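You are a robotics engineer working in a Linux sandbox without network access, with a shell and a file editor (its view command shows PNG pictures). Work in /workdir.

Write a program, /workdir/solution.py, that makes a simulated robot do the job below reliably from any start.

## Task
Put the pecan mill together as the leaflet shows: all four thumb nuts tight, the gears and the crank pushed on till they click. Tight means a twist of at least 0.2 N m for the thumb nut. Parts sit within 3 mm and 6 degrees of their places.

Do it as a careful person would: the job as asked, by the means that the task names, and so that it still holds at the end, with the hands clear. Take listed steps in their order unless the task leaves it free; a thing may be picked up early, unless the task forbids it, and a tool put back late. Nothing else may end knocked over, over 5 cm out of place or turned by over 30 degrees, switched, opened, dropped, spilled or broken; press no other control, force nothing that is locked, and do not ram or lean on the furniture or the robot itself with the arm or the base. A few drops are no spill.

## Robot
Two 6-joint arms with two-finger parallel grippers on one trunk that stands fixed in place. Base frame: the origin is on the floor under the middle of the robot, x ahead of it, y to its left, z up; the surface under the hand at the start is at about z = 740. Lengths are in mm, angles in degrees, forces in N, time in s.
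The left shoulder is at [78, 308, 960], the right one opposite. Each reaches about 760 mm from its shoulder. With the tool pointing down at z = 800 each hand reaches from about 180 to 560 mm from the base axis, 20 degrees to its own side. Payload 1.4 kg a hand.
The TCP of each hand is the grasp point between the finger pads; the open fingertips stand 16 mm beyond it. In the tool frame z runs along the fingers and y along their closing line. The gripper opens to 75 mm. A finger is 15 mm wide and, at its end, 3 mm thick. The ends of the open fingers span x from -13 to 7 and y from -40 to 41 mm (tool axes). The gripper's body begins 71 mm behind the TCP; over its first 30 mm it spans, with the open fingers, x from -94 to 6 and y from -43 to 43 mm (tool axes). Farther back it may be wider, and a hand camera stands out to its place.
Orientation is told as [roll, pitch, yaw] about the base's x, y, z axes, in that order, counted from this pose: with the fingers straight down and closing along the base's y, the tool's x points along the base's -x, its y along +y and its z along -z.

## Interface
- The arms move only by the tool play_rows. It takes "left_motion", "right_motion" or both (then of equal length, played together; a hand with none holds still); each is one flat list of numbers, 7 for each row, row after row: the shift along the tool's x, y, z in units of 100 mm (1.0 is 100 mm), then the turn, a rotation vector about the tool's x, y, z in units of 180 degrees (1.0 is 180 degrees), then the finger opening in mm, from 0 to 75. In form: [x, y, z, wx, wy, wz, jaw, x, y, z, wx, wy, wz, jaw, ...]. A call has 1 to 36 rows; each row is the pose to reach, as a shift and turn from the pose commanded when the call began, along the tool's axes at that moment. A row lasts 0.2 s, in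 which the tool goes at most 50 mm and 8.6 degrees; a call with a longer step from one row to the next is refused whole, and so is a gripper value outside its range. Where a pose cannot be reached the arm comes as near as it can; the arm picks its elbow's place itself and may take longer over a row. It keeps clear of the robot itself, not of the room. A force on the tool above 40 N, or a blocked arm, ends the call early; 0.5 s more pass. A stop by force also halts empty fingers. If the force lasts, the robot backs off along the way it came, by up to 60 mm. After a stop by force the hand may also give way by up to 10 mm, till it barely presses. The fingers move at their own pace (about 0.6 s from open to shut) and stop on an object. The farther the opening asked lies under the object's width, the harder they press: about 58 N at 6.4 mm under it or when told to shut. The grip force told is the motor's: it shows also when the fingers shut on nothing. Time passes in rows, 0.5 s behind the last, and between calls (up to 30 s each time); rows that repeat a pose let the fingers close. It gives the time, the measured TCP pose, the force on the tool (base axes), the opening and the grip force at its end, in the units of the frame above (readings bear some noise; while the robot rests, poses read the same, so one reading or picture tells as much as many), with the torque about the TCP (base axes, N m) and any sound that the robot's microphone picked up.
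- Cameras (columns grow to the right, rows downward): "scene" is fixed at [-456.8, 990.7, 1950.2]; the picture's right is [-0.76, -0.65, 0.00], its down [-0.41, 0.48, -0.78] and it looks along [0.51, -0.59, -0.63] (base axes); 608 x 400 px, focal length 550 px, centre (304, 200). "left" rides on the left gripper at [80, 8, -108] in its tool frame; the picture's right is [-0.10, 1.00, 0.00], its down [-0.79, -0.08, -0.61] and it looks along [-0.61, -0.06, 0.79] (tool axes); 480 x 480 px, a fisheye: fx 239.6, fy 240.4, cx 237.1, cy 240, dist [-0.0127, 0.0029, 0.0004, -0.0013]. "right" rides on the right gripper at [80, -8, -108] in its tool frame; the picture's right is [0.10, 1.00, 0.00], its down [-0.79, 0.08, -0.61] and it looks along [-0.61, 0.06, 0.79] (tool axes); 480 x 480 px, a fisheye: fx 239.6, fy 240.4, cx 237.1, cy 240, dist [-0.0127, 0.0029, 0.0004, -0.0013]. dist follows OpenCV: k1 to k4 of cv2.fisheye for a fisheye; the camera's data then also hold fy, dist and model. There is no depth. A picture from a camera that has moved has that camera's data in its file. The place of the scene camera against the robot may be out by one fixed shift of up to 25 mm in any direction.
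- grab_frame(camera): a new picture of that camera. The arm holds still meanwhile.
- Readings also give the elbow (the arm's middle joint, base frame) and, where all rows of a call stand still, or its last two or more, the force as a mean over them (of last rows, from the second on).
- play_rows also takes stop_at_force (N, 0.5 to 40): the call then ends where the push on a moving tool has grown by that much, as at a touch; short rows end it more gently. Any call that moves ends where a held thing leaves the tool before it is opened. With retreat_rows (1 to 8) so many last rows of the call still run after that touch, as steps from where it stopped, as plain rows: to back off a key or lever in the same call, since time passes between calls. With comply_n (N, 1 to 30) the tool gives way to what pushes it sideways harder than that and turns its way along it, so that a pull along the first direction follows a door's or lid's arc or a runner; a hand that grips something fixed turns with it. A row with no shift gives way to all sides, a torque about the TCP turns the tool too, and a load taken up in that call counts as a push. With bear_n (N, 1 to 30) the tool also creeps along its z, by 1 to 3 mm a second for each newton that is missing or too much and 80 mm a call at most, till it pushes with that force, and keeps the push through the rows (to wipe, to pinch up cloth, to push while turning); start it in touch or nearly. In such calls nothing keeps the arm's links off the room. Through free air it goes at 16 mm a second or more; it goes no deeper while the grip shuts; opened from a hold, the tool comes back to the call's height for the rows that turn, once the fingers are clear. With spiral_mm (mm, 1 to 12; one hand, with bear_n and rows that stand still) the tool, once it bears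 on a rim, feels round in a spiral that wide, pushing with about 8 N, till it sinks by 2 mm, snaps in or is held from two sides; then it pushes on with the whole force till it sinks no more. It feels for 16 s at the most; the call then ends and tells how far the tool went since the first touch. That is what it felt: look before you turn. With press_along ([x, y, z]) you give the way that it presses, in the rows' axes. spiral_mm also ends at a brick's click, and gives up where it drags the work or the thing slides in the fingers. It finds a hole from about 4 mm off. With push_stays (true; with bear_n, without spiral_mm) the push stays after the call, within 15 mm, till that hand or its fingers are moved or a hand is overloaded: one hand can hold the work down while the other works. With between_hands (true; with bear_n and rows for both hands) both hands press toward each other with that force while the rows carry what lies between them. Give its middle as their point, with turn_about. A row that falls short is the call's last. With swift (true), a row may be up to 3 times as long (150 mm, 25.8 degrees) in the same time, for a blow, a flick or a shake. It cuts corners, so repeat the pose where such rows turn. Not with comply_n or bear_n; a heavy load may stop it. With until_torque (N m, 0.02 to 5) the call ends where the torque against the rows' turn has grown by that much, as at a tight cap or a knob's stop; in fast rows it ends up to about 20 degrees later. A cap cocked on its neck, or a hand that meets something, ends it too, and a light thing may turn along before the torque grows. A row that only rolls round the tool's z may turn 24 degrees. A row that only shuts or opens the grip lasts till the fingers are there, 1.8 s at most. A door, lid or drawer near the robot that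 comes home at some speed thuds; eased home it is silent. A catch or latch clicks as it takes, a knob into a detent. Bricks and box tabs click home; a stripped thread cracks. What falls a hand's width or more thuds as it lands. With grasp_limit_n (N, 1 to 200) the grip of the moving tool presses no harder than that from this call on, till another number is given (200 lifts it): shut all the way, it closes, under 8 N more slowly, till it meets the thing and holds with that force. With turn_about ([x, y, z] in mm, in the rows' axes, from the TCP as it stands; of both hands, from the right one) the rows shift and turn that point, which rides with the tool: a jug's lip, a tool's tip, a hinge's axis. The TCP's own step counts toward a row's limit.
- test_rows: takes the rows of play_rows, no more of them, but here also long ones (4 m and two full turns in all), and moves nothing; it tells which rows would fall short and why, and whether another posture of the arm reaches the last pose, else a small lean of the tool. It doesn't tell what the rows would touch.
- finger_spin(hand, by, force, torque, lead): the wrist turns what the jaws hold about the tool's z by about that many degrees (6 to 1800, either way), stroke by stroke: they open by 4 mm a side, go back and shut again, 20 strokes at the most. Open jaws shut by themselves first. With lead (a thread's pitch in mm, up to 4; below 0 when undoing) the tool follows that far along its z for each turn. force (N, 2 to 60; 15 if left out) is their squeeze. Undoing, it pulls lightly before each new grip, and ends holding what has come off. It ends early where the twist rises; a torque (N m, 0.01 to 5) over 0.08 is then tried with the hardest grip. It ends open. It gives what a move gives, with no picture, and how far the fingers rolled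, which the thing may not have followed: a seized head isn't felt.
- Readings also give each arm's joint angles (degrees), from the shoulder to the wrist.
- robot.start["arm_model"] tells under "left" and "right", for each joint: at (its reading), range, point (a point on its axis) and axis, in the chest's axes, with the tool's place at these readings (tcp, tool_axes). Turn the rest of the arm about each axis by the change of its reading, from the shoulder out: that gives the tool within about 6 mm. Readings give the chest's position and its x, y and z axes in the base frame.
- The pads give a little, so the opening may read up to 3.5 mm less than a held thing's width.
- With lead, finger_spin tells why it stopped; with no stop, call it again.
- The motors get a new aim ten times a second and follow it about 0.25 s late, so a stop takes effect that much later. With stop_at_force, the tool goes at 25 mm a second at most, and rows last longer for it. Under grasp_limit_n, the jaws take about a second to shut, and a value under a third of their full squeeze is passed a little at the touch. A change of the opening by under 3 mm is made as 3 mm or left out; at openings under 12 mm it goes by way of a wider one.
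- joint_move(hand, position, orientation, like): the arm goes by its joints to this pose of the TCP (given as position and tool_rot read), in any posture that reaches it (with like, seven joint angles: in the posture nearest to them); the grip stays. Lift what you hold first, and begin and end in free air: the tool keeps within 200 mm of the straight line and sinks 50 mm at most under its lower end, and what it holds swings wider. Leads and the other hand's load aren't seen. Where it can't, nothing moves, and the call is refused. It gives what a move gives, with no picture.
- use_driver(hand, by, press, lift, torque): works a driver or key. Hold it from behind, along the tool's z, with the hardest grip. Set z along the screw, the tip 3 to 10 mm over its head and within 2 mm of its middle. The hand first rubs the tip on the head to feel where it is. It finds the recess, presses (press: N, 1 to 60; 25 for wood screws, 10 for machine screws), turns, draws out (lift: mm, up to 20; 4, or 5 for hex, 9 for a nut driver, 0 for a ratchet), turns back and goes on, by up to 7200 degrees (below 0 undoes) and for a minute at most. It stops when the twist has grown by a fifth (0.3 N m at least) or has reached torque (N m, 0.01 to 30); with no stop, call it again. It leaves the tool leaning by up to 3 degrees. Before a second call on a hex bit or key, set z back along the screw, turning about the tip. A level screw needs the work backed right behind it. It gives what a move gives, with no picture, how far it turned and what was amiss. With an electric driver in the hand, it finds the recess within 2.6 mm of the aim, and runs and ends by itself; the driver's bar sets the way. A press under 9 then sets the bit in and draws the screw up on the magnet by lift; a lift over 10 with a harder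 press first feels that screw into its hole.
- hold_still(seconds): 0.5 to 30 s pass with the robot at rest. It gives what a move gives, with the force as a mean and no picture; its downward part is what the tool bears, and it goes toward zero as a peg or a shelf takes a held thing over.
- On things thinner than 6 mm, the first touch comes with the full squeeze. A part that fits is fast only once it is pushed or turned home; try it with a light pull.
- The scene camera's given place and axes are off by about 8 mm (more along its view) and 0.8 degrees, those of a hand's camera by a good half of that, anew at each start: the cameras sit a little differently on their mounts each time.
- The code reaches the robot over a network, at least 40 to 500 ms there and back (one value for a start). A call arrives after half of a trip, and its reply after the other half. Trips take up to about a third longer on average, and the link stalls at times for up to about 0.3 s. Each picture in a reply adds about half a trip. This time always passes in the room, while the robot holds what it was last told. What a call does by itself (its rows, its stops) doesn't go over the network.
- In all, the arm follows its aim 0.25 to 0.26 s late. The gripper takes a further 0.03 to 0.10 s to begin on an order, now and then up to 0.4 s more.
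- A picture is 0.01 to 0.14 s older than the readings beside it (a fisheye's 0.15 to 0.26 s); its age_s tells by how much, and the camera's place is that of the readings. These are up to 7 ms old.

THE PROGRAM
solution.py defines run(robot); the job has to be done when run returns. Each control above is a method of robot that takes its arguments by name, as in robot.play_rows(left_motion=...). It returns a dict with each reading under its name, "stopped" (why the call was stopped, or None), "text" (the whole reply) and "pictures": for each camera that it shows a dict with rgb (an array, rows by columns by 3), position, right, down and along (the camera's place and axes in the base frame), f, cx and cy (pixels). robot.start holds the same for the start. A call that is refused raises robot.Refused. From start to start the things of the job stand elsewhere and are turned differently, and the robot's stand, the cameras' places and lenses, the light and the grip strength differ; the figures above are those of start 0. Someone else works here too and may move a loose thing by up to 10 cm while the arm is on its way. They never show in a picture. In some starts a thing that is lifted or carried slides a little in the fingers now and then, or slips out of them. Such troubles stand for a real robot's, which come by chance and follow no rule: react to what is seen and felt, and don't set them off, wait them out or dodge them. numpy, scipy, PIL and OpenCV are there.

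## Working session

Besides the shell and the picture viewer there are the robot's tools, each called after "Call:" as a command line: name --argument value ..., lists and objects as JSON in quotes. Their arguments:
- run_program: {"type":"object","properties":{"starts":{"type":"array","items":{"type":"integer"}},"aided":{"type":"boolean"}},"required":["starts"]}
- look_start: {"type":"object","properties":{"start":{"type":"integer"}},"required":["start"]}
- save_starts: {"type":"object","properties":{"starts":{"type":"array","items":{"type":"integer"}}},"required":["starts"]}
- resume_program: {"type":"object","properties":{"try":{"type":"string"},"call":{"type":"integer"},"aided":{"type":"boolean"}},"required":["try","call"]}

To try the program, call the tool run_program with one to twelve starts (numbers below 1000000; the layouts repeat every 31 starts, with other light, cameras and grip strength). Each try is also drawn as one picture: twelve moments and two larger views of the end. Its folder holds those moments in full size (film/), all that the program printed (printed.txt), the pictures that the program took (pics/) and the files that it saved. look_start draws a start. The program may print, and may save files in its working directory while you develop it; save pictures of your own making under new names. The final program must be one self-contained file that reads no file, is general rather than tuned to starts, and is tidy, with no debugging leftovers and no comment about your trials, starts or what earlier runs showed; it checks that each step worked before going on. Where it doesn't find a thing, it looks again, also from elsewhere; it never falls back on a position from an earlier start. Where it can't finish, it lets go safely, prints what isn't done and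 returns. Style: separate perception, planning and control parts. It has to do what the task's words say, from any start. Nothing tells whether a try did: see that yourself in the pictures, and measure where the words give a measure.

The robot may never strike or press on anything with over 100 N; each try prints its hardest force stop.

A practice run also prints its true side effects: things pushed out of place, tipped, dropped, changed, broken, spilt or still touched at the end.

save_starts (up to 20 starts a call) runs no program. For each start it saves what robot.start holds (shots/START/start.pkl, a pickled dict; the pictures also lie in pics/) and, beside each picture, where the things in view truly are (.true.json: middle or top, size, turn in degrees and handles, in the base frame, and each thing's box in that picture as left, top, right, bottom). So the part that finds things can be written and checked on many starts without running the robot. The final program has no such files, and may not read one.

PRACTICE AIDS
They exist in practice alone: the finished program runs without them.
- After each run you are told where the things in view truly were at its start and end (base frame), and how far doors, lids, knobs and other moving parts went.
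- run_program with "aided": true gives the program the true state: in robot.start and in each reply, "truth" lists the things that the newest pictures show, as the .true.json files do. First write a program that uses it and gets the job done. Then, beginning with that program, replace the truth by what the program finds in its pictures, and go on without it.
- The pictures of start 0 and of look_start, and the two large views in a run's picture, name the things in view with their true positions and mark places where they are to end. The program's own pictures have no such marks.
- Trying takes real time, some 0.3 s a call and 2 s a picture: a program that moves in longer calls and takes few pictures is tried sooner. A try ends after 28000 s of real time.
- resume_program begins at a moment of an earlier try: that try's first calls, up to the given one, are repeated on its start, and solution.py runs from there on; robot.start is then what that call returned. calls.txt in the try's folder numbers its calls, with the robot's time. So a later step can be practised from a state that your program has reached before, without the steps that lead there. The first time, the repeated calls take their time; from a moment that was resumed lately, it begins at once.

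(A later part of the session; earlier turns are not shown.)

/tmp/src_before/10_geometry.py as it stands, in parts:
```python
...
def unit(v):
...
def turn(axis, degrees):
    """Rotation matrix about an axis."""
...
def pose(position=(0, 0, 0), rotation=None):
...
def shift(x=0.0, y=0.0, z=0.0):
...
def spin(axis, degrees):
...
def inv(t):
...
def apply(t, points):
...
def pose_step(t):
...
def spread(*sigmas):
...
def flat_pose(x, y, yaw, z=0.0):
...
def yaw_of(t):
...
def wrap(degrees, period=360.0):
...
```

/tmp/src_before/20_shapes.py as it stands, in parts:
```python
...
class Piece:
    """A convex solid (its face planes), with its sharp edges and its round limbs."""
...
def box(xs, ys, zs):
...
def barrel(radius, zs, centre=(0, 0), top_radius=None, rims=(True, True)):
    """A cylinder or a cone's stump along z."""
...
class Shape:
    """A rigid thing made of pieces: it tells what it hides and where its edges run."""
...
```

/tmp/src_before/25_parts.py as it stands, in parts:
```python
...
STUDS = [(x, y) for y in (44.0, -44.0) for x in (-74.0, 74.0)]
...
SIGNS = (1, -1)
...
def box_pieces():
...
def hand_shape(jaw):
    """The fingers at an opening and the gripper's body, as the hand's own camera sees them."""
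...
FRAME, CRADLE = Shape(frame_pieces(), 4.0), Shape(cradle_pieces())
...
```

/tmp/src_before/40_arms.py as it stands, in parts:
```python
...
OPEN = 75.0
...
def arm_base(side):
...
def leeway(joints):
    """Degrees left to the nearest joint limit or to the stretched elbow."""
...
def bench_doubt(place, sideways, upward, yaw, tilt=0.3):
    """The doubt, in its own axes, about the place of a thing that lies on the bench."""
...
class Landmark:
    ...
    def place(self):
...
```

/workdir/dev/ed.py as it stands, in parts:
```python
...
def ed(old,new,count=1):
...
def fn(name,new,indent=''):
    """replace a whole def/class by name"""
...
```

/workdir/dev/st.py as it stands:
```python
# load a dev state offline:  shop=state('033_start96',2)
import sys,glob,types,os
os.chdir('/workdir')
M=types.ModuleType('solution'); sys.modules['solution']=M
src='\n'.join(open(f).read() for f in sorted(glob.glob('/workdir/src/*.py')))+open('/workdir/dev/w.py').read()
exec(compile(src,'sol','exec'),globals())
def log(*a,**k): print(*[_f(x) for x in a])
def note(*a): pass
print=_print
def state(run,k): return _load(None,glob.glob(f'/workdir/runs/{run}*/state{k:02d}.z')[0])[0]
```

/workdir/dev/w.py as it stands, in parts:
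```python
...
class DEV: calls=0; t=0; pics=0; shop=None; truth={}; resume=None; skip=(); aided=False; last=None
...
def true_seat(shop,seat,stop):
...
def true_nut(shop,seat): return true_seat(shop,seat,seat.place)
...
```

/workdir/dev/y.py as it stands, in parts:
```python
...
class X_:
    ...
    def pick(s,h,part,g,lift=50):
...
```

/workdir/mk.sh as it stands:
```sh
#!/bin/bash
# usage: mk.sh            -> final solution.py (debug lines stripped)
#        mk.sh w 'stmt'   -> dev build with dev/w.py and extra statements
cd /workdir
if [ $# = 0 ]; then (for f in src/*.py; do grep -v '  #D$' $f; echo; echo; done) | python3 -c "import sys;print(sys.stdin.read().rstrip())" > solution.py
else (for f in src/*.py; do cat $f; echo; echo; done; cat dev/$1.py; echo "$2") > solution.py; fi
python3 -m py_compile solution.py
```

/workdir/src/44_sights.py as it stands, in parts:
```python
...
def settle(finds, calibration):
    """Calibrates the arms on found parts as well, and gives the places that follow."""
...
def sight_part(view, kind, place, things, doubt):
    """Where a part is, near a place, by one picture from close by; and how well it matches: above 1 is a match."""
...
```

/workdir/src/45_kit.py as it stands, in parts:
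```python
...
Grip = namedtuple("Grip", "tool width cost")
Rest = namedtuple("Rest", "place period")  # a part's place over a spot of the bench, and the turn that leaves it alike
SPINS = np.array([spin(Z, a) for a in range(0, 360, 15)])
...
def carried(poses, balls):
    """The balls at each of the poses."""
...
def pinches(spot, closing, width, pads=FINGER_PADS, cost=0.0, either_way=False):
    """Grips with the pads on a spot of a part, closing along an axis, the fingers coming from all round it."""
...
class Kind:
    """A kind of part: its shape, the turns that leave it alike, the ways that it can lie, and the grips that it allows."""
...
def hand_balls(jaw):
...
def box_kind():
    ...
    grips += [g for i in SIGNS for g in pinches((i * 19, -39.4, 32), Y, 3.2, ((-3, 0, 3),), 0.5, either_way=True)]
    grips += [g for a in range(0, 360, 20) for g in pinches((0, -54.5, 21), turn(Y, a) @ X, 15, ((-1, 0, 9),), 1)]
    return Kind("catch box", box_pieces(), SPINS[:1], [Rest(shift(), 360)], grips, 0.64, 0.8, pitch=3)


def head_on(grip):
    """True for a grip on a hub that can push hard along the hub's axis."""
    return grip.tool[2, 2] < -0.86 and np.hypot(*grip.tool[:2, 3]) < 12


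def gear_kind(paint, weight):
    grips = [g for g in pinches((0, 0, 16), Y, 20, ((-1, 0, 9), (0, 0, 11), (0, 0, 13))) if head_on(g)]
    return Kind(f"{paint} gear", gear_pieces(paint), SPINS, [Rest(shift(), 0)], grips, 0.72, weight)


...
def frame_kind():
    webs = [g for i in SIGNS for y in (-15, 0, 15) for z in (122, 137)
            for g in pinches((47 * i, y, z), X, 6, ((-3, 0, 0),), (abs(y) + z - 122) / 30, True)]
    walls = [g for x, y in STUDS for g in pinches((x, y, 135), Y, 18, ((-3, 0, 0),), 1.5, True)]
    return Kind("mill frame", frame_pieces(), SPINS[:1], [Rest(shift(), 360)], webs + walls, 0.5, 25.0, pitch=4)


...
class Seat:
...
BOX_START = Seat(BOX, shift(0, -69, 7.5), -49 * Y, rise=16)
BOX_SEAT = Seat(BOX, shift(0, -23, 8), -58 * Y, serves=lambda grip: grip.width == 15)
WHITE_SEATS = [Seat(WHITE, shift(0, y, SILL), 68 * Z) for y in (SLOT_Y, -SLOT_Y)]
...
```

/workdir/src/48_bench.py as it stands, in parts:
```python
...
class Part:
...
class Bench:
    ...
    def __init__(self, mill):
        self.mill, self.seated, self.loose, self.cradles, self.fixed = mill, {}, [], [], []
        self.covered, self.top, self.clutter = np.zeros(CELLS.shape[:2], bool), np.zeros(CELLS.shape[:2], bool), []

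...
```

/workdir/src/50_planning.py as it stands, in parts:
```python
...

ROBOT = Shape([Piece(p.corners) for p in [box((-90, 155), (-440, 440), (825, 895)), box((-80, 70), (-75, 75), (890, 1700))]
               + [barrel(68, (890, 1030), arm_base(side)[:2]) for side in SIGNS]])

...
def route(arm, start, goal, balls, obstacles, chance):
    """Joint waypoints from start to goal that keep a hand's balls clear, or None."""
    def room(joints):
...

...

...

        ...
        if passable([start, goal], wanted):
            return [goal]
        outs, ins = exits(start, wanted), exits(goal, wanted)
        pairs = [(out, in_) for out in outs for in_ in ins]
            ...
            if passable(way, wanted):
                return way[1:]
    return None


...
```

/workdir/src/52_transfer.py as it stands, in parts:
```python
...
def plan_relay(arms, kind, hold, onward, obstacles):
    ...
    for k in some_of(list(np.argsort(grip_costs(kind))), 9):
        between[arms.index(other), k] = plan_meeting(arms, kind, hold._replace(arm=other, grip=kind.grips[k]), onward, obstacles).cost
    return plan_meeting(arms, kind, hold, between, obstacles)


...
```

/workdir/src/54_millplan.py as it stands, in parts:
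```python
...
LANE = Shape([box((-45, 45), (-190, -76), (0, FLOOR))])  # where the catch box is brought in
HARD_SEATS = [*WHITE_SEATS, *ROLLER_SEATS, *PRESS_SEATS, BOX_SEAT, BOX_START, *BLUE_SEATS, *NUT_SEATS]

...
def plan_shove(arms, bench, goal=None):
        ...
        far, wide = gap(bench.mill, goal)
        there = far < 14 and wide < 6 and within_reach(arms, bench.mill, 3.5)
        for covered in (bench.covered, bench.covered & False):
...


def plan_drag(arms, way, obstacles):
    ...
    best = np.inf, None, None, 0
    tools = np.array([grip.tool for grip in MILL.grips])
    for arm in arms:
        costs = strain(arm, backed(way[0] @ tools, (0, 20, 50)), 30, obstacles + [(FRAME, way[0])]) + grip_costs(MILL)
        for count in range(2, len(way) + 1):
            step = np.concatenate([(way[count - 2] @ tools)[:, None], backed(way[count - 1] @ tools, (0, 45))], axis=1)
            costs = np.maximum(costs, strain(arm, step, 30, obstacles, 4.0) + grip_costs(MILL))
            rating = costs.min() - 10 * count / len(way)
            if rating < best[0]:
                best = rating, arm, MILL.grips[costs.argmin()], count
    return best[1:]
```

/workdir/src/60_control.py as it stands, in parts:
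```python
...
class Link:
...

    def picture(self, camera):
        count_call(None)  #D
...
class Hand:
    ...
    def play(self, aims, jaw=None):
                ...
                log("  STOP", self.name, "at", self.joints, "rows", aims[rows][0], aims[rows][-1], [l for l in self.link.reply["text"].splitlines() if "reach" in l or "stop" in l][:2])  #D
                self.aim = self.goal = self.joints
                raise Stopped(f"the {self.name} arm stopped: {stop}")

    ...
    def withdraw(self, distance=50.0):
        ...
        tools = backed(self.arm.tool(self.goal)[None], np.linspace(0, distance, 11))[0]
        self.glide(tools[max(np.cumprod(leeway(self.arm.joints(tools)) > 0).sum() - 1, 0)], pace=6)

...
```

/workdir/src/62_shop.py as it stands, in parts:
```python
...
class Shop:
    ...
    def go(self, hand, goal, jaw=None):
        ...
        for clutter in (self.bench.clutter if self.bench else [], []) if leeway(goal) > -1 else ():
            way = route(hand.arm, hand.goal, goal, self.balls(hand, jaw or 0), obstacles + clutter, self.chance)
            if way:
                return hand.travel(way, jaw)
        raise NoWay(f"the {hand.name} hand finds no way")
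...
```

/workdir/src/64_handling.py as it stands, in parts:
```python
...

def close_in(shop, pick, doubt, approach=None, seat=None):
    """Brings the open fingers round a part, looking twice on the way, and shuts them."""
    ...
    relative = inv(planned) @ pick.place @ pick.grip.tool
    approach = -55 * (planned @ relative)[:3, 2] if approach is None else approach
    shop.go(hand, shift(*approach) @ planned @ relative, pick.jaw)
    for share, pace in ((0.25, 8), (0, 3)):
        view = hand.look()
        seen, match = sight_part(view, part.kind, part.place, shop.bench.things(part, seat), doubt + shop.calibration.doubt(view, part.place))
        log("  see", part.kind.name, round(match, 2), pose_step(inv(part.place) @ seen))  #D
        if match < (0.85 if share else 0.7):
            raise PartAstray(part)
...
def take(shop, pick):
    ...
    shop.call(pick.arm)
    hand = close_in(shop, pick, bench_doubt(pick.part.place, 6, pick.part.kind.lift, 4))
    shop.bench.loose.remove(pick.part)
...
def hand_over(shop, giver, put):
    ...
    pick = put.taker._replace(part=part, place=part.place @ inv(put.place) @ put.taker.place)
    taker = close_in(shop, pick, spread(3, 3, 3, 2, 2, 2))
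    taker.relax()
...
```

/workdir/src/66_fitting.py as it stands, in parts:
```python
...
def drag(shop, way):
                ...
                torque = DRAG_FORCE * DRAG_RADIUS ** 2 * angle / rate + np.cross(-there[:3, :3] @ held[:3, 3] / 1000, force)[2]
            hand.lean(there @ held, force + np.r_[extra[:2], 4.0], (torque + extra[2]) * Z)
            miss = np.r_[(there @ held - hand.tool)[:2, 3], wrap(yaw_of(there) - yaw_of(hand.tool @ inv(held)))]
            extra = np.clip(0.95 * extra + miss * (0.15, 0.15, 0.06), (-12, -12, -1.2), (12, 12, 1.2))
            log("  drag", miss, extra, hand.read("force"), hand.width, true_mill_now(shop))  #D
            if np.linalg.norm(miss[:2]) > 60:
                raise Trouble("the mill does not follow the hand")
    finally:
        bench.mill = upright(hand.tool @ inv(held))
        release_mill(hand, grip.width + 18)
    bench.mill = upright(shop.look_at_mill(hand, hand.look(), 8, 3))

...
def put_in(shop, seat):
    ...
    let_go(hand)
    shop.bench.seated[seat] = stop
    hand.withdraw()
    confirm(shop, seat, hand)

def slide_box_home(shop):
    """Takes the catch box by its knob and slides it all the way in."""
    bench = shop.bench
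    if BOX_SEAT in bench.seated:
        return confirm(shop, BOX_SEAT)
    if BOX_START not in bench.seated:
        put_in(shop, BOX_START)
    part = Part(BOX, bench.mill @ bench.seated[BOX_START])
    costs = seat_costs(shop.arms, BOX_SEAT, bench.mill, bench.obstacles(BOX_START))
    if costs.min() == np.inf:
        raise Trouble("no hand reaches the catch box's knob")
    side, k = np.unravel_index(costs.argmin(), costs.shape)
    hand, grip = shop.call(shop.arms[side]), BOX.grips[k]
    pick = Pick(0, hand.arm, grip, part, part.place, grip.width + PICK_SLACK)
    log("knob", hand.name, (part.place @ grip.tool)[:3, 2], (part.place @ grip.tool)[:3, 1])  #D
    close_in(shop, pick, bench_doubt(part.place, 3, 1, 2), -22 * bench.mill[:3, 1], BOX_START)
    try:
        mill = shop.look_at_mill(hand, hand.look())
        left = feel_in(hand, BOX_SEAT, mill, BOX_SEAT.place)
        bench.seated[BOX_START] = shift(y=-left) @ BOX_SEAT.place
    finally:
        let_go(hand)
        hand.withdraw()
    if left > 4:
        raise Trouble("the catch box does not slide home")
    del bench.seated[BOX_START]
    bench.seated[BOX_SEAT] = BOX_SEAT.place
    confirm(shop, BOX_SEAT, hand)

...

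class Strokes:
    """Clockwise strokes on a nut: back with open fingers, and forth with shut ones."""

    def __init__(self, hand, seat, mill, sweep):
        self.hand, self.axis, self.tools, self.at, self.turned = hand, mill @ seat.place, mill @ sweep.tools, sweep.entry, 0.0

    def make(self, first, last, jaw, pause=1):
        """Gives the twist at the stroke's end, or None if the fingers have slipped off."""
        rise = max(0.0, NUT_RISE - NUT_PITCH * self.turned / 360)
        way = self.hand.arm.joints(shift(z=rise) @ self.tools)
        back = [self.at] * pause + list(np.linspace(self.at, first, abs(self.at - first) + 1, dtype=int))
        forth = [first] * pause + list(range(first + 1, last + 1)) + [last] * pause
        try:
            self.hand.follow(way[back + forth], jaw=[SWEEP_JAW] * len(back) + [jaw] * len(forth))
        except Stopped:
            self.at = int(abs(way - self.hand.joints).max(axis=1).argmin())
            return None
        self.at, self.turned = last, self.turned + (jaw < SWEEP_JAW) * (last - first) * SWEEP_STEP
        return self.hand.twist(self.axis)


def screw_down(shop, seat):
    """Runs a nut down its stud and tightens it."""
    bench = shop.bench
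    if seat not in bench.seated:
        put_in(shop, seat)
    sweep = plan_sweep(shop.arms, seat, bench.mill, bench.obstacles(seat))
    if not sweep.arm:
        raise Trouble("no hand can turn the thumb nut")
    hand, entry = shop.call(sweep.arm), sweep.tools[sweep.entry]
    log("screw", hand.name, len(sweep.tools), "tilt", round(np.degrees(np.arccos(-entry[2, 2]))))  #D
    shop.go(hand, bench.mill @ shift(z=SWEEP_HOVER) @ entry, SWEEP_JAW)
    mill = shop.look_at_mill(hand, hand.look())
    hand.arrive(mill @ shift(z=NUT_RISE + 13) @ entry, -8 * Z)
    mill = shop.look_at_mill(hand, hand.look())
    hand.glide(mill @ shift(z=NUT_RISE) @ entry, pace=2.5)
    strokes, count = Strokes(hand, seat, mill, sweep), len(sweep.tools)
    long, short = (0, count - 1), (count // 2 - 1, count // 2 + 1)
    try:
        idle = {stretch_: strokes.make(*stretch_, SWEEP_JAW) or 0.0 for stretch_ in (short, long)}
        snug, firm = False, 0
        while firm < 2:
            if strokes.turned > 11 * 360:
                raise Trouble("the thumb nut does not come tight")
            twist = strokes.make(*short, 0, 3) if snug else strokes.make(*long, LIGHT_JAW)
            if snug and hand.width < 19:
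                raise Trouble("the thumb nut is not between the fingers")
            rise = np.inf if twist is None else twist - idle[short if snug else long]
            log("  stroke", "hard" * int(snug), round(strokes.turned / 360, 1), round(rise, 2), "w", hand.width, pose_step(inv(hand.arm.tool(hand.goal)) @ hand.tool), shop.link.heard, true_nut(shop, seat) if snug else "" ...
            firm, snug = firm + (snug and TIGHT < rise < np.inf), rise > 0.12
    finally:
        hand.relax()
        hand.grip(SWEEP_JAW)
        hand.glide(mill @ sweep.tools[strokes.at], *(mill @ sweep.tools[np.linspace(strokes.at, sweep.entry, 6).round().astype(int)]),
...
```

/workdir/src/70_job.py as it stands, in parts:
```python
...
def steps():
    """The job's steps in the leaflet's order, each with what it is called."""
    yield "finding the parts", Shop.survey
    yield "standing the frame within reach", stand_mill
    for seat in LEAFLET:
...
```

```bash
cd /workdir; grep -n -A9 "^def screens_for\|^def near_things\|^def paint_match" src/43_finder.py | cut -c1-170; cat > dev/e1.py <<'EOF'
exec(open('dev/ed.py').read())
ed("""ROBOT = Shape([Piece(p.corners) for p in [box((-90, 155), (-440, 440), (825, 895)), box((-80, 70), (-75, 75), (890, 1700))]
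               + [barrel(68, (890, 1030), arm_base(side)[:2]) for side in SIGNS]])""",
"""ROBOT = Shape([Piece(p.corners) for p in [box((-90, 171), (-455, 455), (810, 910)), box((-80, 85), (-90, 90), (890, 1700))]
               + [barrel(80, (890, 1040), arm_base(side)[:2]) for side in SIGNS]])  # with the distance that it keeps from itself""")
ed('''    """Joint waypoints from start to goal that keep a hand's balls clear, or None."""''',
   '''    """Joint waypoints from start to goal that keep a hand's balls clear, or None; and the distance that they keep."""''')
ed("            return [goal]\n","            return [goal], wanted\n")
ed("                return way[1:]\n    return None\n","                return way[1:], wanted\n    return None, 0\n")
ed("""            way = route(hand.arm, hand.goal, goal, self.balls(hand, jaw or 0), obstacles + clutter, self.chance)
            if way:
                return hand.travel(way, jaw)""","""            way, room = route(hand.arm, hand.goal, goal, self.balls(hand, jaw or 0), obstacles + clutter, self.chance)
            if way:
                return hand.travel(way, jaw, min(35, 10 + room))""")
fn('travel','''
    def travel(self, waypoints, jaw=None, pace=35.0):
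        """Goes through joint waypoints, so many mm a row, slowing down at each."""
        self.trim, way = np.zeros(6), [self.goal]
        for steps in self.fine_steps(waypoints, self.goal, pace, pace / 5.4):
            way += list(steps[:-1])
            way += [way[-1] + (steps[-1] - way[-1]) * share for share in (0.55, 0.8, 0.93, 1.0)]
        self.follow(way[1:], jaw=jaw)
''','    ')
ed("""                self.aim = self.goal = self.joints
                raise Stopped""","""                if not self.link.reply["stopped"]:
                    self.link.settle(self.name)
                self.aim = self.goal = self.joints
                raise Stopped""")
ed("""    def picture(self, camera):""",'''    def settle(self, hand):
        """Makes the pose that a hand is told to keep the one that it has."""
        with suppress(self.robot.Refused):
            self.reply = self.robot.joint_move(hand=hand, position=list(self.reply[f"{hand}_position"]),
                                               orientation=list(self.reply[f"{hand}_tool_rot"]))

    def picture(self, camera):''')
ed("""        self.glide(tools[max(np.cumprod(leeway(self.arm.joints(tools)) > 0).sum() - 1, 0)], pace=6)""",
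"""        joints = self.arm.joints(tools)
        free = (leeway(joints) > 0) & (clearance(carried(tools, hand_balls(OPEN)), [(ROBOT, np.eye(4))], floor=0) > -3)
        with suppress(Stopped):
            self.glide(tools[max(np.cumprod(free).sum() - 1, 0)], pace=6)""")
ed("        joints = self.arm.joints(tools)\n        free = (leeway(joints) > 0) &","        free = (leeway(self.arm.joints(tools)) > 0) &")
# relay
ed("hold._replace(arm=other, grip=kind.grips[k])","Pick(0, other, kind.grips[k], hold.part, None, 0)")
# box push
ed("""    grips += [g for a in range(0, 360, 20) for g in pinches((0, -54.5, 21), turn(Y, a) @ X, 15, ((-1, 0, 9),), 1)]
    return Kind("catch box", box_pieces(), SPINS[:1], [Rest(shift(), 360)], grips, 0.64, 0.8, pitch=3)
""",'''    return Kind("catch box", box_pieces(), SPINS[:1], [Rest(shift(), 360)], grips, 0.64, 0.8, pitch=3)


def pushed_box_kind():
    """The catch box with, for grips, the poses in which open fingers touch its front on both sides of the knob."""
    pushes = []
    for grip in pinches((0, 0, 25), X, 36, ((0, 0, 15),), either_way=True):
        balls = carried(grip.tool, hand_balls(42))
        if grip.tool[1, 2] > 0.3 and grip.tool[2, 2] < 0:
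            pushes.append(grip._replace(tool=shift(y=-41.5 - (balls[:, 1] + balls[:, 3])[balls[:, 2] < 45].max()) @ grip.tool, cost=0))
    return Kind("catch box", box_pieces(), SPINS[:1], [Rest(shift(), 360)], pushes, 0.64, 0.0, pitch=3)
''')
ed("BOX_SEAT = Seat(BOX, shift(0, -23, 8), -58 * Y, serves=lambda grip: grip.width == 15)","BOX_SEAT = Seat(BOX, shift(0, -22.3, 8), -47 * Y)\nBOX_PUSH = Seat(pushed_box_kind(), BOX_SEAT.place, -52 * Y)")
ed("*PRESS_SEATS, BOX_SEAT, BOX_START,","*PRESS_SEATS, BOX_PUSH, BOX_START,")
fn('slide_box_home','''
def slide_box_home(shop):
    """Pushes the catch box all the way in with both fingertips, steering it to the middle."""
    bench = shop.bench
    if BOX_START not in bench.seated:
        put_in(shop, BOX_START)
    costs = seat_costs(shop.arms, BOX_PUSH, bench.mill, bench.obstacles(BOX_START))
    if costs.min() == np.inf:
        raise Trouble("no hand reaches the catch box's front")
    side, k = np.unravel_index(costs.argmin(), costs.shape)
    hand, push = shop.call(shop.arms[side]), BOX_PUSH.kind.grips[k]
    log("push", hand.name, (bench.mill @ push.tool)[:3, 2], round(costs.min(), 1))  #D
    shop.go(hand, bench.mill @ shift(*BOX_PUSH.hover) @ BOX_SEAT.place @ push.tool, push.width + SEAT_SLACK)
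    mill, offset = look_at_seat(shop, hand.look(), BOX_START, BOX_SEAT.place)
    if offset is None:
        offset = pose_step(inv(BOX_SEAT.place) @ bench.seated[BOX_START])
    way = [mill @ shift(share * offset[0], y) @ BOX_SEAT.place @ push.tool for share, y in ((1, offset[1]), (0, -6), (0, 2))]
    hand.glide(*way, pace=3)
    hand.lean(way[-1], 3 * mill[:3, 1])
    left = -(inv(mill) @ hand.tool @ inv(push.tool) - BOX_SEAT.place)[1, 3]
    bench.seated[BOX_START] = shift(y=-max(left, 0)) @ BOX_SEAT.place
    hand.glide(mill @ shift(y=-25) @ BOX_SEAT.place @ push.tool)
    offset = look_at_seat(shop, hand.look(), BOX_START, BOX_SEAT.place)[1]
    log("  pushed", round(left, 1), offset)  #D
    if (left if offset is None else min(left, -offset[1])) > 2.5:
        raise Trouble("the catch box does not slide home")
    bench.seated[BOX_SEAT] = bench.seated.pop(BOX_START)
''')
fn('confirm','''
def look_at_seat(shop, view, seat, wanted):
    """The mill's place in a picture, and the step from a wanted place to a part that has been put in; None if it does not show."""
    bench = shop.bench
    mill = shop.look_at_mill(shop.hand(view.arm), view)
    seen, match = sight_part(view, seat.kind, mill @ bench.seated[seat], bench.things(seat), spread(2, 3, 3, 2, 2, 2))
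    log("  confirm", seat.kind.name, round(match, 2), pose_step(inv(mill @ wanted) @ seen), true_seat(shop, seat, wanted))  #D
    return mill, pose_step(inv(mill @ wanted) @ seen) if match > 0.6 else None


def confirm(shop, seat, hand=None):
    """Looks whether a part that has been let go sits in its seat: from where a hand is, and else from elsewhere."""
    bench = shop.bench
    stop = bench.seated[seat]

    def sits(view):
        return look_at_seat(shop, view, seat, stop)[1] is not None

    if not (hand and sits(hand.look()) or any(map(sits, shop.gaze_near((bench.mill @ stop)[:3, 3], 3)))):
        del bench.seated[seat]
        raise PartAstray(Part(seat.kind, bench.mill @ stop))
''')
# hand-over sight
ed("def close_in(shop, pick, doubt, approach=None, seat=None):","def close_in(shop, pick, doubt, sure, screens=()):")
ed("""    approach = -55 * (planned @ relative)[:3, 2] if approach is None else approach
""","""    approach, things = -55 * (planned @ relative)[:3, 2], shop.bench.things(part) + list(screens)
""")
ed("part.place, shop.bench.things(part, seat), doubt","part.place, things, doubt")
ed("if match < (0.85 if share else 0.7):","if match < (sure if share else 0.8 * sure):")
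ed("bench_doubt(pick.part.place, 6, pick.part.kind.lift, 4))","bench_doubt(pick.part.place, 6, pick.part.kind.lift, 4), 0.85)")
ed("taker = close_in(shop, pick, spread(3, 3, 3, 2, 2, 2))","taker = close_in(shop, pick, spread(3, 3, 3, 2, 2, 2), 0.55, [(hand_shape(round(giver.width)), giver.tool)])")
# standing
ed("there = far < 14 and wide < 6 and within_reach(arms, bench.mill, 3.5)","there = far < 14 and wide < 6 and within_reach(arms, bench.mill, 3.5 if far > 6 or wide > 3 else 8)")
ed("""    webs = [g for i in SIGNS for y in (-15, 0, 15) for z in (122, 137)
            for g in pinches((47 * i, y, z), X, 6, ((-3, 0, 0),), (abs(y) + z - 122) / 30, True)]
    walls = [g for x, y in STUDS for g in pinches((x, y, 135), Y, 18, ((-3, 0, 0),), 1.5, True)]""",
"""    webs = [g for i in SIGNS for y in (-20, -10, 0, 10, 20) for z in (112, 124, 137)
            for g in pinches((47 * i, y, z), X, 6, ((-3, 0, 0),), (abs(y) + z - 112) / 40, True)]
    walls = [g for x, y in STUDS for z in (115, 135) for g in pinches((x, y, z), Y, 18, ((-3, 0, 0),), 1.5, True)]""")
ed("""    tools = np.array([grip.tool for grip in MILL.grips])
    for arm in arms:
        costs = strain(arm, backed(way[0] @ tools, (0, 20, 50)), 30, obstacles + [(FRAME, way[0])]) + grip_costs(MILL)""",
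"""    tools = np.array([grip.tool for grip in MILL.grips])
    tipping = max(abs(unit((inv(a) @ b)[:3, 3])[1]) for a, b in zip(way, way[1:])) * (tools[:, 2, 3] - 112) / 8
    for arm in arms:
        costs = strain(arm, backed(way[0] @ tools, (0, 20, 50)), 30, obstacles + [(FRAME, way[0])]) + grip_costs(MILL)""")
ed("rating = costs.min() - 10 * count / len(way)","rating = (costs + tipping).min() - 10 * count / len(way)")
ed("MILL.grips[costs.argmin()], count","MILL.grips[(costs + tipping).argmin()], count")
ed("""            hand.lean(there @ held, force + np.r_[extra[:2], 4.0], (torque + extra[2]) * Z)
""","""            pull = force + np.r_[extra[:2], 6.0]
            hand.lean(there @ held, pull, (torque + extra[2]) * Z + np.cross(-0.025 * Z, pull))
            rise = (hand.tool - there @ held)[2, 3]
""")
ed("""            log("  drag", miss, extra,""","""            log("  drag", miss, round(rise, 1), extra,""")
ed("""                raise Trouble("the mill does not follow the hand")
""","""                raise Trouble("the mill does not follow the hand")
            if rise > 10:  # it begins to tip
                hand.lean(shift(z=-rise) @ shift(*-0.1 * rise * force) @ hand.tool, np.zeros(3))
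                break
""")
# nuts
fn('Strokes','''
class Strokes:
    """Clockwise strokes on a nut, through some of a sweep's poses."""

    def __init__(self, hand, seat, mill, sweep, turned):
        self.hand, self.axis, self.tools, self.at, self.turned = hand, mill @ seat.place, mill @ sweep.tools, sweep.entry, turned

    def make(self, first, last, jaw, anew=True):
        """Goes back with open fingers, if anew, and then forth. Gives the twist at the end, or None if the fingers have slipped off."""
        way = self.hand.arm.joints(shift(z=max(0.0, NUT_RISE - NUT_PITCH * self.turned)) @ self.tools)
        back = [self.at, *np.linspace(self.at, first, abs(self.at - first) + 1, dtype=int)] * anew
        forth = [first] * anew * (1 if jaw else 3) + list(range(first + 1, last + 1)) + [last]
        try:
            self.hand.follow(way[back + forth], jaw=[SWEEP_JAW] * len(back) + [jaw] * len(forth))
        except Stopped:
            self.at = int(abs(way - self.hand.joints).max(axis=1).argmin())
            return None
        self.at, self.turned = last, self.turned + (jaw < SWEEP_JAW) * (last - first) * SWEEP_STEP / 360
        return self.hand.twist(self.axis)

    def run_down(self):
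        """Turns the nut with a light grip till it is snug."""
        idle = self.make(0, len(self.tools) - 1, SWEEP_JAW) or 0.0
        while self.turned < 8:
            twist = self.make(0, len(self.tools) - 1, LIGHT_JAW)
            log("  stroke", round(self.turned, 1), twist and round(twist - idle, 2), "w", self.hand.width)  #D
            if twist is None or twist - idle > 0.12 and self.turned > 5:
                return

    def tighten(self):
        """Turns the nut with the hardest grip, bit by bit, till it resists enough. True if it does."""
        firsts = range(0, len(self.tools) - 2, 2)
        idle = [self.make(first, first + 2, SWEEP_JAW, not first) or 0.0 for first in firsts]
        for _ in range(4):
            rises = []
            for first, free in zip(firsts, idle):
                twist = self.make(first, first + 2, 0, not first)
                log("  hard", first, round(self.turned, 1), twist and round(twist - free, 2), "w", self.hand.width, true_nut(DEV.shop, DEV.seat))  #D
                if twist is None or self.hand.width < 19:
                    return False
                rises.append(twist - free)
                if rises[-1] > 1.4 * TIGHT or min([0, *rises][-2:]) > TIGHT:
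                    return True
        return False
''')
fn('screw_down','''
def screw_down(shop, seat):
    """Runs a nut down its stud and tightens it."""
    bench = shop.bench
    if seat not in bench.seated:
        put_in(shop, seat)
    sweep = plan_sweep(shop.arms, seat, bench.mill, bench.obstacles(seat))
    if not sweep.arm:
        raise Trouble("no hand can turn the thumb nut")
    hand, entry = shop.call(sweep.arm), sweep.tools[sweep.entry]
    log("screw", hand.name, len(sweep.tools), "tilt", round(np.degrees(np.arccos(-entry[2, 2]))))  #D
    DEV.shop, DEV.seat = shop, seat  #D
    shop.go(hand, bench.mill @ shift(z=SWEEP_HOVER) @ entry, SWEEP_JAW)
    mill = shop.look_at_mill(hand, hand.look())
    hand.arrive(mill @ shift(z=NUT_RISE + 13) @ entry, -8 * Z)
    mill = shop.look_at_mill(hand, hand.look())
    hand.glide(mill @ shift(z=NUT_RISE) @ entry, pace=2.5)
    strokes = Strokes(hand, seat, mill, sweep, bench.turned.get(seat, 0.0))
    try:
        strokes.run_down()
        tight = strokes.turned > 5 and strokes.tighten()
    finally:
        bench.turned[seat] = min(strokes.turned, 5.5)
        hand.relax()
        hand.grip(SWEEP_JAW)
        hand.glide(*(mill @ sweep.tools[np.linspace(strokes.at, sweep.entry, 6).round().astype(int)]),
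                   mill @ shift(z=SWEEP_HOVER) @ entry, pace=8)
    bench.seated[seat] = seat.place
    confirm(shop, seat, hand)
    if not tight:
        raise Trouble("the thumb nut does not come tight")
''')
ed("self.mill, self.seated, self.loose, self.cradles, self.fixed = mill, {}, [], [], []","self.mill, self.seated, self.turned, self.loose, self.cradles, self.fixed = mill, {}, {}, [], [], []")
ed("    shop.bench.seated[seat] = stop\n    hand.withdraw()","    shop.bench.seated[seat], shop.bench.turned[seat] = stop, 0.0\n    hand.withdraw()")
EOF
python3 dev/e1.py && ./mk.sh w '' && cat > dev/pd.py <<'EOF'
exec(open('dev/st.py').read())
print(len(BOX_PUSH.kind.grips),len(MILL.grips),sorted({round(g.tool[2,3]) for g in MILL.grips}))
arms=state('034_start98',2).arms
for x in (400,460,520):
  for y in (-100,0,100):
    print(x,y,' '.join('%4.1f'%min(99,seat_costs(arms,BOX_PUSH,m,before(BOX_PUSH,m)).min())+('*' if stretch(m[None])[0]<0 else ' ') for yaw in range(-225,50,22) for m in [flat_pose(x,y,yaw,740)]))
EOF
python3 dev/pd.py
```

```text
89:def screens_for(view, things):
90-    there = inv(view.camera)
91-    return [view.hand] + [(shape, there @ place, 1.0) for shape, place in things]
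92-
93-
94:def near_things(things, spot, reach=170):
95-    return [(shape, place) for shape, place in things if np.linalg.norm(apply(place, shape.centre) - spot) < shape.radius + reach]
96-
97-
98-def best_views(views, shape, place, things, count):
99-    """The pictures that show a thing the largest and least hidden."""
100-    points = apply(place, shape.centre + 0.6 * (shape.corners[::len(shape.corners) // 8] - shape.centre))
101-    rated = []
102-    for view in views:
103-        camera = view.camera
--
111:def paint_match(view, shape, place, screens):
112-    """By how much more a shape's paints show within its outline than round it."""
113-    whole = silhouette(view, shape, place)
114-    window = cv2.dilate(whole, np.ones((13, 13)))
115-    x, y, w, h = cv2.boundingRect(window)
116-    crop, sight = np.s_[y:y + h, x:x + w], view.open_sight.copy()
117-    for screen, at, _ in screens[1:]:
118-        sight &= (silhouette(view, screen, at) == 0) | (at[2, 3] > place[2, 3])
119-    around = (window > cv2.dilate(whole, np.ones((5, 5))))[crop] & sight[crop]
120-    if not around.any():
15 328 [111, 112, 113, 114, 115, 116, 117, 118, 122, 123, 124, 132, 133, 134, 135, 136, 137, 138]
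400 -100 99.0*  0.6   0.5   0.6   1.0  99.0  99.0  99.0  99.0*  0.7*  0.5   0.7   1.3 
400 0 99.0*  0.7   0.5   0.6   1.4* 99.0  99.0  99.0   1.2*  0.7   0.6   0.5   1.3 
400 100  3.8   0.8*  0.5   0.6  99.0* 99.0  99.0  99.0   1.0   0.6*  0.5   0.6  99.0*
460 -100 99.0   1.7   0.6   0.5   0.5   0.5  99.0*  1.3*  1.6   0.6   0.6   0.8  99.0 
460 0 99.0   1.1   0.5   0.5   0.7   0.6* 99.0   1.3   0.7   0.6   0.6   0.8  99.0 
460 100 99.0   1.2   0.5   0.5   1.0  99.0* 99.0*  2.0   0.5   0.5   0.5   0.7  99.0 
520 -100 99.0  99.0   0.7   0.5   0.5   0.5   0.6   0.7   0.6   0.5   0.6  99.0  99.0 
520 0 99.0  99.0   0.6   0.5   0.5   0.6   0.5   0.5   0.6   0.5   0.6  99.0  99.0 
520 100 99.0  99.0   0.7   0.5   0.6   0.7   0.6   0.5   0.5   0.5   0.6  99.0  99.0 
```

```bash
cd /workdir; cat > dev/e2.py <<'EOF'
exec(open('dev/ed.py').read())
fn('pushed_box_kind','''
def pushed_box_kind():
    """The catch box with, for grips, the poses in which open fingers touch its front on both sides of the knob, or shut ones the knob."""
    both = [(g, -41, 45) for a in (-25, 0, 25) for g in pinches((0, 0, 24), turn(Y, a) @ X, 36, ((0, 0, 15),), abs(a) / 80, True)]
    shut = [(g, -58.3, 31) for a in range(0, 180, 30) for g in pinches((0, 0, 19), turn(Y, a) @ X, -4, ((0, 0, 15),), 1.2, True)]
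    shut += [(g._replace(tool=spin(X, a) @ g.tool), -58.3, 31) for a in (20, 30)
             for g in pinches((0, 0, 19), Y, -4, ((0, 0, 15),), 1.2, True) if g.tool[2, 2] < -0.7]
    pushes = []
    for grip, front, height in both + shut:
        if grip.tool[1, 2] > 0.3 and grip.tool[2, 2] < 0:
            balls = carried(grip.tool, hand_balls(grip.width + 6))
            reach = (balls[:, 1] + balls[:, 3])[balls[:, 2] < height].max()
            pushes.append(Grip(shift(y=front - 0.5 - reach) @ grip.tool, grip.width, grip.cost - 15 / 16))
    return Kind("catch box", box_pieces(), SPINS[:1], [Rest(shift(), 360)], pushes, 0.64, 0.0, pitch=3)
''')
EOF
python3 dev/e2.py; python3 - <<'EOF'
exec(open('/workdir/dev/st.py').read())
print([ (g.tool[:3,3].round().tolist(),g.tool[:3,2].round(1).tolist()) for g in BOX_PUSH.kind.grips[-6:]])
EOF
python3 dev/pd.py
```

```text
[([3.0, -69.0, 29.0], [-0.2, 0.5, -0.9]), ([0.0, -69.0, 29.0], [-0.0, 0.5, -0.9]), ([-3.0, -70.0, 29.0], [0.2, 0.5, -0.9]), ([-5.0, -70.0, 29.0], [0.3, 0.5, -0.8]), ([-7.0, -70.0, 28.0], [0.5, 0.4, -0.8]), ([-10.0, -71.0, 26.0], [0.6, 0.4, -0.7])]
171 328 [111, 112, 113, 114, 115, 116, 117, 118, 122, 123, 124, 132, 133, 134, 135, 136, 137, 138]
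400 -100  1.7*  0.6   0.5   0.5   1.0   2.3  99.0   3.4   1.7*  0.7*  0.5   0.7   1.2 
400 0  1.5*  0.7   0.5   0.6   1.2*  2.2  99.0   3.5   1.2*  0.7   0.5   0.5   1.1 
400 100  1.7   0.9*  0.5   0.6   1.1*  2.2  99.0   3.2   1.0   0.6*  0.5   0.6   1.1*
460 -100  1.8   1.0   0.5   0.5   0.5   0.5   1.6*  1.3*  1.0   0.5   0.5   0.9   1.7 
460 0  1.8   1.0   0.5   0.5   0.7   0.6*  1.6   1.3   0.8   0.5   0.5   0.8   1.7 
460 100  1.8   1.0   0.5   0.5   0.9   1.7*  1.6*  1.4   0.5   0.5   0.5   0.7   1.8 
520 -100  2.1   1.0   0.6   0.5   0.5   0.5   0.5   0.7   0.6   0.5   0.6   1.1   1.9 
520 0  2.0   1.3   0.6   0.5   0.5   0.5   0.5   0.5   0.5   0.5   0.6   1.0   1.9 
520 100  2.3   1.7   0.6   0.5   0.6   0.7   0.6   0.5   0.5   0.5   0.6   0.9   1.9 
```

```bash
cd /workdir; cat dev/w.py > dev/x.py; cat >> dev/x.py <<'EOF'

def spiral(hand, place, out, force, radius, twist, phase, rows, turns):
    across = unit(np.cross(out, (0.3, 0.5, 0.8)))
    shares = np.linspace(0, 1, rows+1)[1:]
    radii = np.sqrt(shares) * np.minimum(1, rows/2 * (1 - shares))
    places = [pose(place[:3, 3] + radius * r * turn(out, angle) @ across, turn(out, twist * r * np.sin(np.radians(1.7 * angle))) @ place[:3, :3])
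              for r, angle in zip(radii, 360*turns * shares + phase)]
    hand.follow(hand.arm.joints(np.array(places) @ hand.hold.grip.tool), -force * out)
VAR={'A':lambda m:(1.5+.7*m,4+1.5*m,1.5,110*m,34,3),'B':lambda m:(6,8,1.5,110*m,34,3),'C':lambda m:(6,8,1.5,110*m,68,5),'D':lambda m:(3.5,7,1.5,110*m,68,5)}
def trials(shop,seats,n):
    rng=np.random.default_rng(int(shop.bench.mill[0,3]*7))
    hand,stop=fetch(shop,seats[0]); hold=hand.hold
    for k in range(n):
        seat=seats[(k//4)%len(seats)]; stop=best_stop(hold,seat,shop.bench)
        if stop is None: seat=seats[0]; stop=best_stop(hold,seat,shop.bench)
        mill=shop.bench.mill; mouth=seat.lead*seat.out; v='ABCD'[(k+k//4)%4]
        off=rng.uniform(-1,1,3)*(3,3,1.5)*(k%4>0); st=pose(stop[:3,3]+np.r_[off[:2],0],turn(Z,off[2])@stop[:3,:3])
        out_by=lambda step: mill@shift(*step)@st@hold.grip.tool
        shop.go(shop.call(hand.arm),out_by(seat.hover)); mill=take_aim(shop,hand)
        hand.arrive(out_by(0.7 * mouth + 0.3 * seat.hover), 0.7 * mill[:3, :3] @ (mouth - seat.hover))
        mill=take_aim(shop,hand); hand.glide(out_by(0.2 * mouth + 0.8 * seat.hover), out_by(mouth), pace=3)
        est=inv(mill)@hand.tool@inv(hold.grip.tool); tr=true_seat(shop,seat,shift(*mouth)@stop)
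        goal,grip=mill@st,hold.grip.tool; short=lambda:(hand.tool@inv(grip)-goal)[2,3]
        end=50 if seat.kind is WHITE else 4.5; misses=0; L=[]
        for _ in range(12):
            aim=max(short()-8,-3); hand.glide(shift(z=aim)@goal@grip,pace=2.5); left=short(); L.append(round(left,1))
            if left<end: break
            if left>aim+4:
                if misses==3: break
                spiral(hand,shift(z=left)@goal,Z,*VAR[v](misses)); misses+=1; L.append('s%.1f'%short())
        ok=short()<end
        log('TRIAL',seat.kind.name[:5],v,int(ok),misses,'tilt',round(np.degrees(np.arccos(-hand.tool[2,2]))),'off',off,'est',np.r_[(est-stop)[:3,3]-mouth,wrap(yaw_of(est)-yaw_of(stop),180)],
            'true',np.r_[tr[1][0]-apply(shift(*mouth)@stop,seat.kind.shape.centre),wrap(tr[1][1],180),tr[1][2]] if tr else '-','ray',(inv(mill)@hand.tool@hand.arm.mount-est)[:3,3],L,'w',hand.width)
        hand.glide(out_by(mouth),out_by(seat.hover),pace=5)
    if seat.kind is WHITE: put_in(shop,seats[0])
def steps():
    yield "finding the parts", Shop.survey
    yield "standing the frame within reach", stand_mill
    yield "box", put_in, BOX_START
    yield "push", slide_box_home
    yield "white", trials, WHITE_SEATS, 16
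    yield "nut", trials, NUT_SEATS, 16
EOF
./mk.sh x 'DEV.limit=1900'
```

```text
(no output)
```

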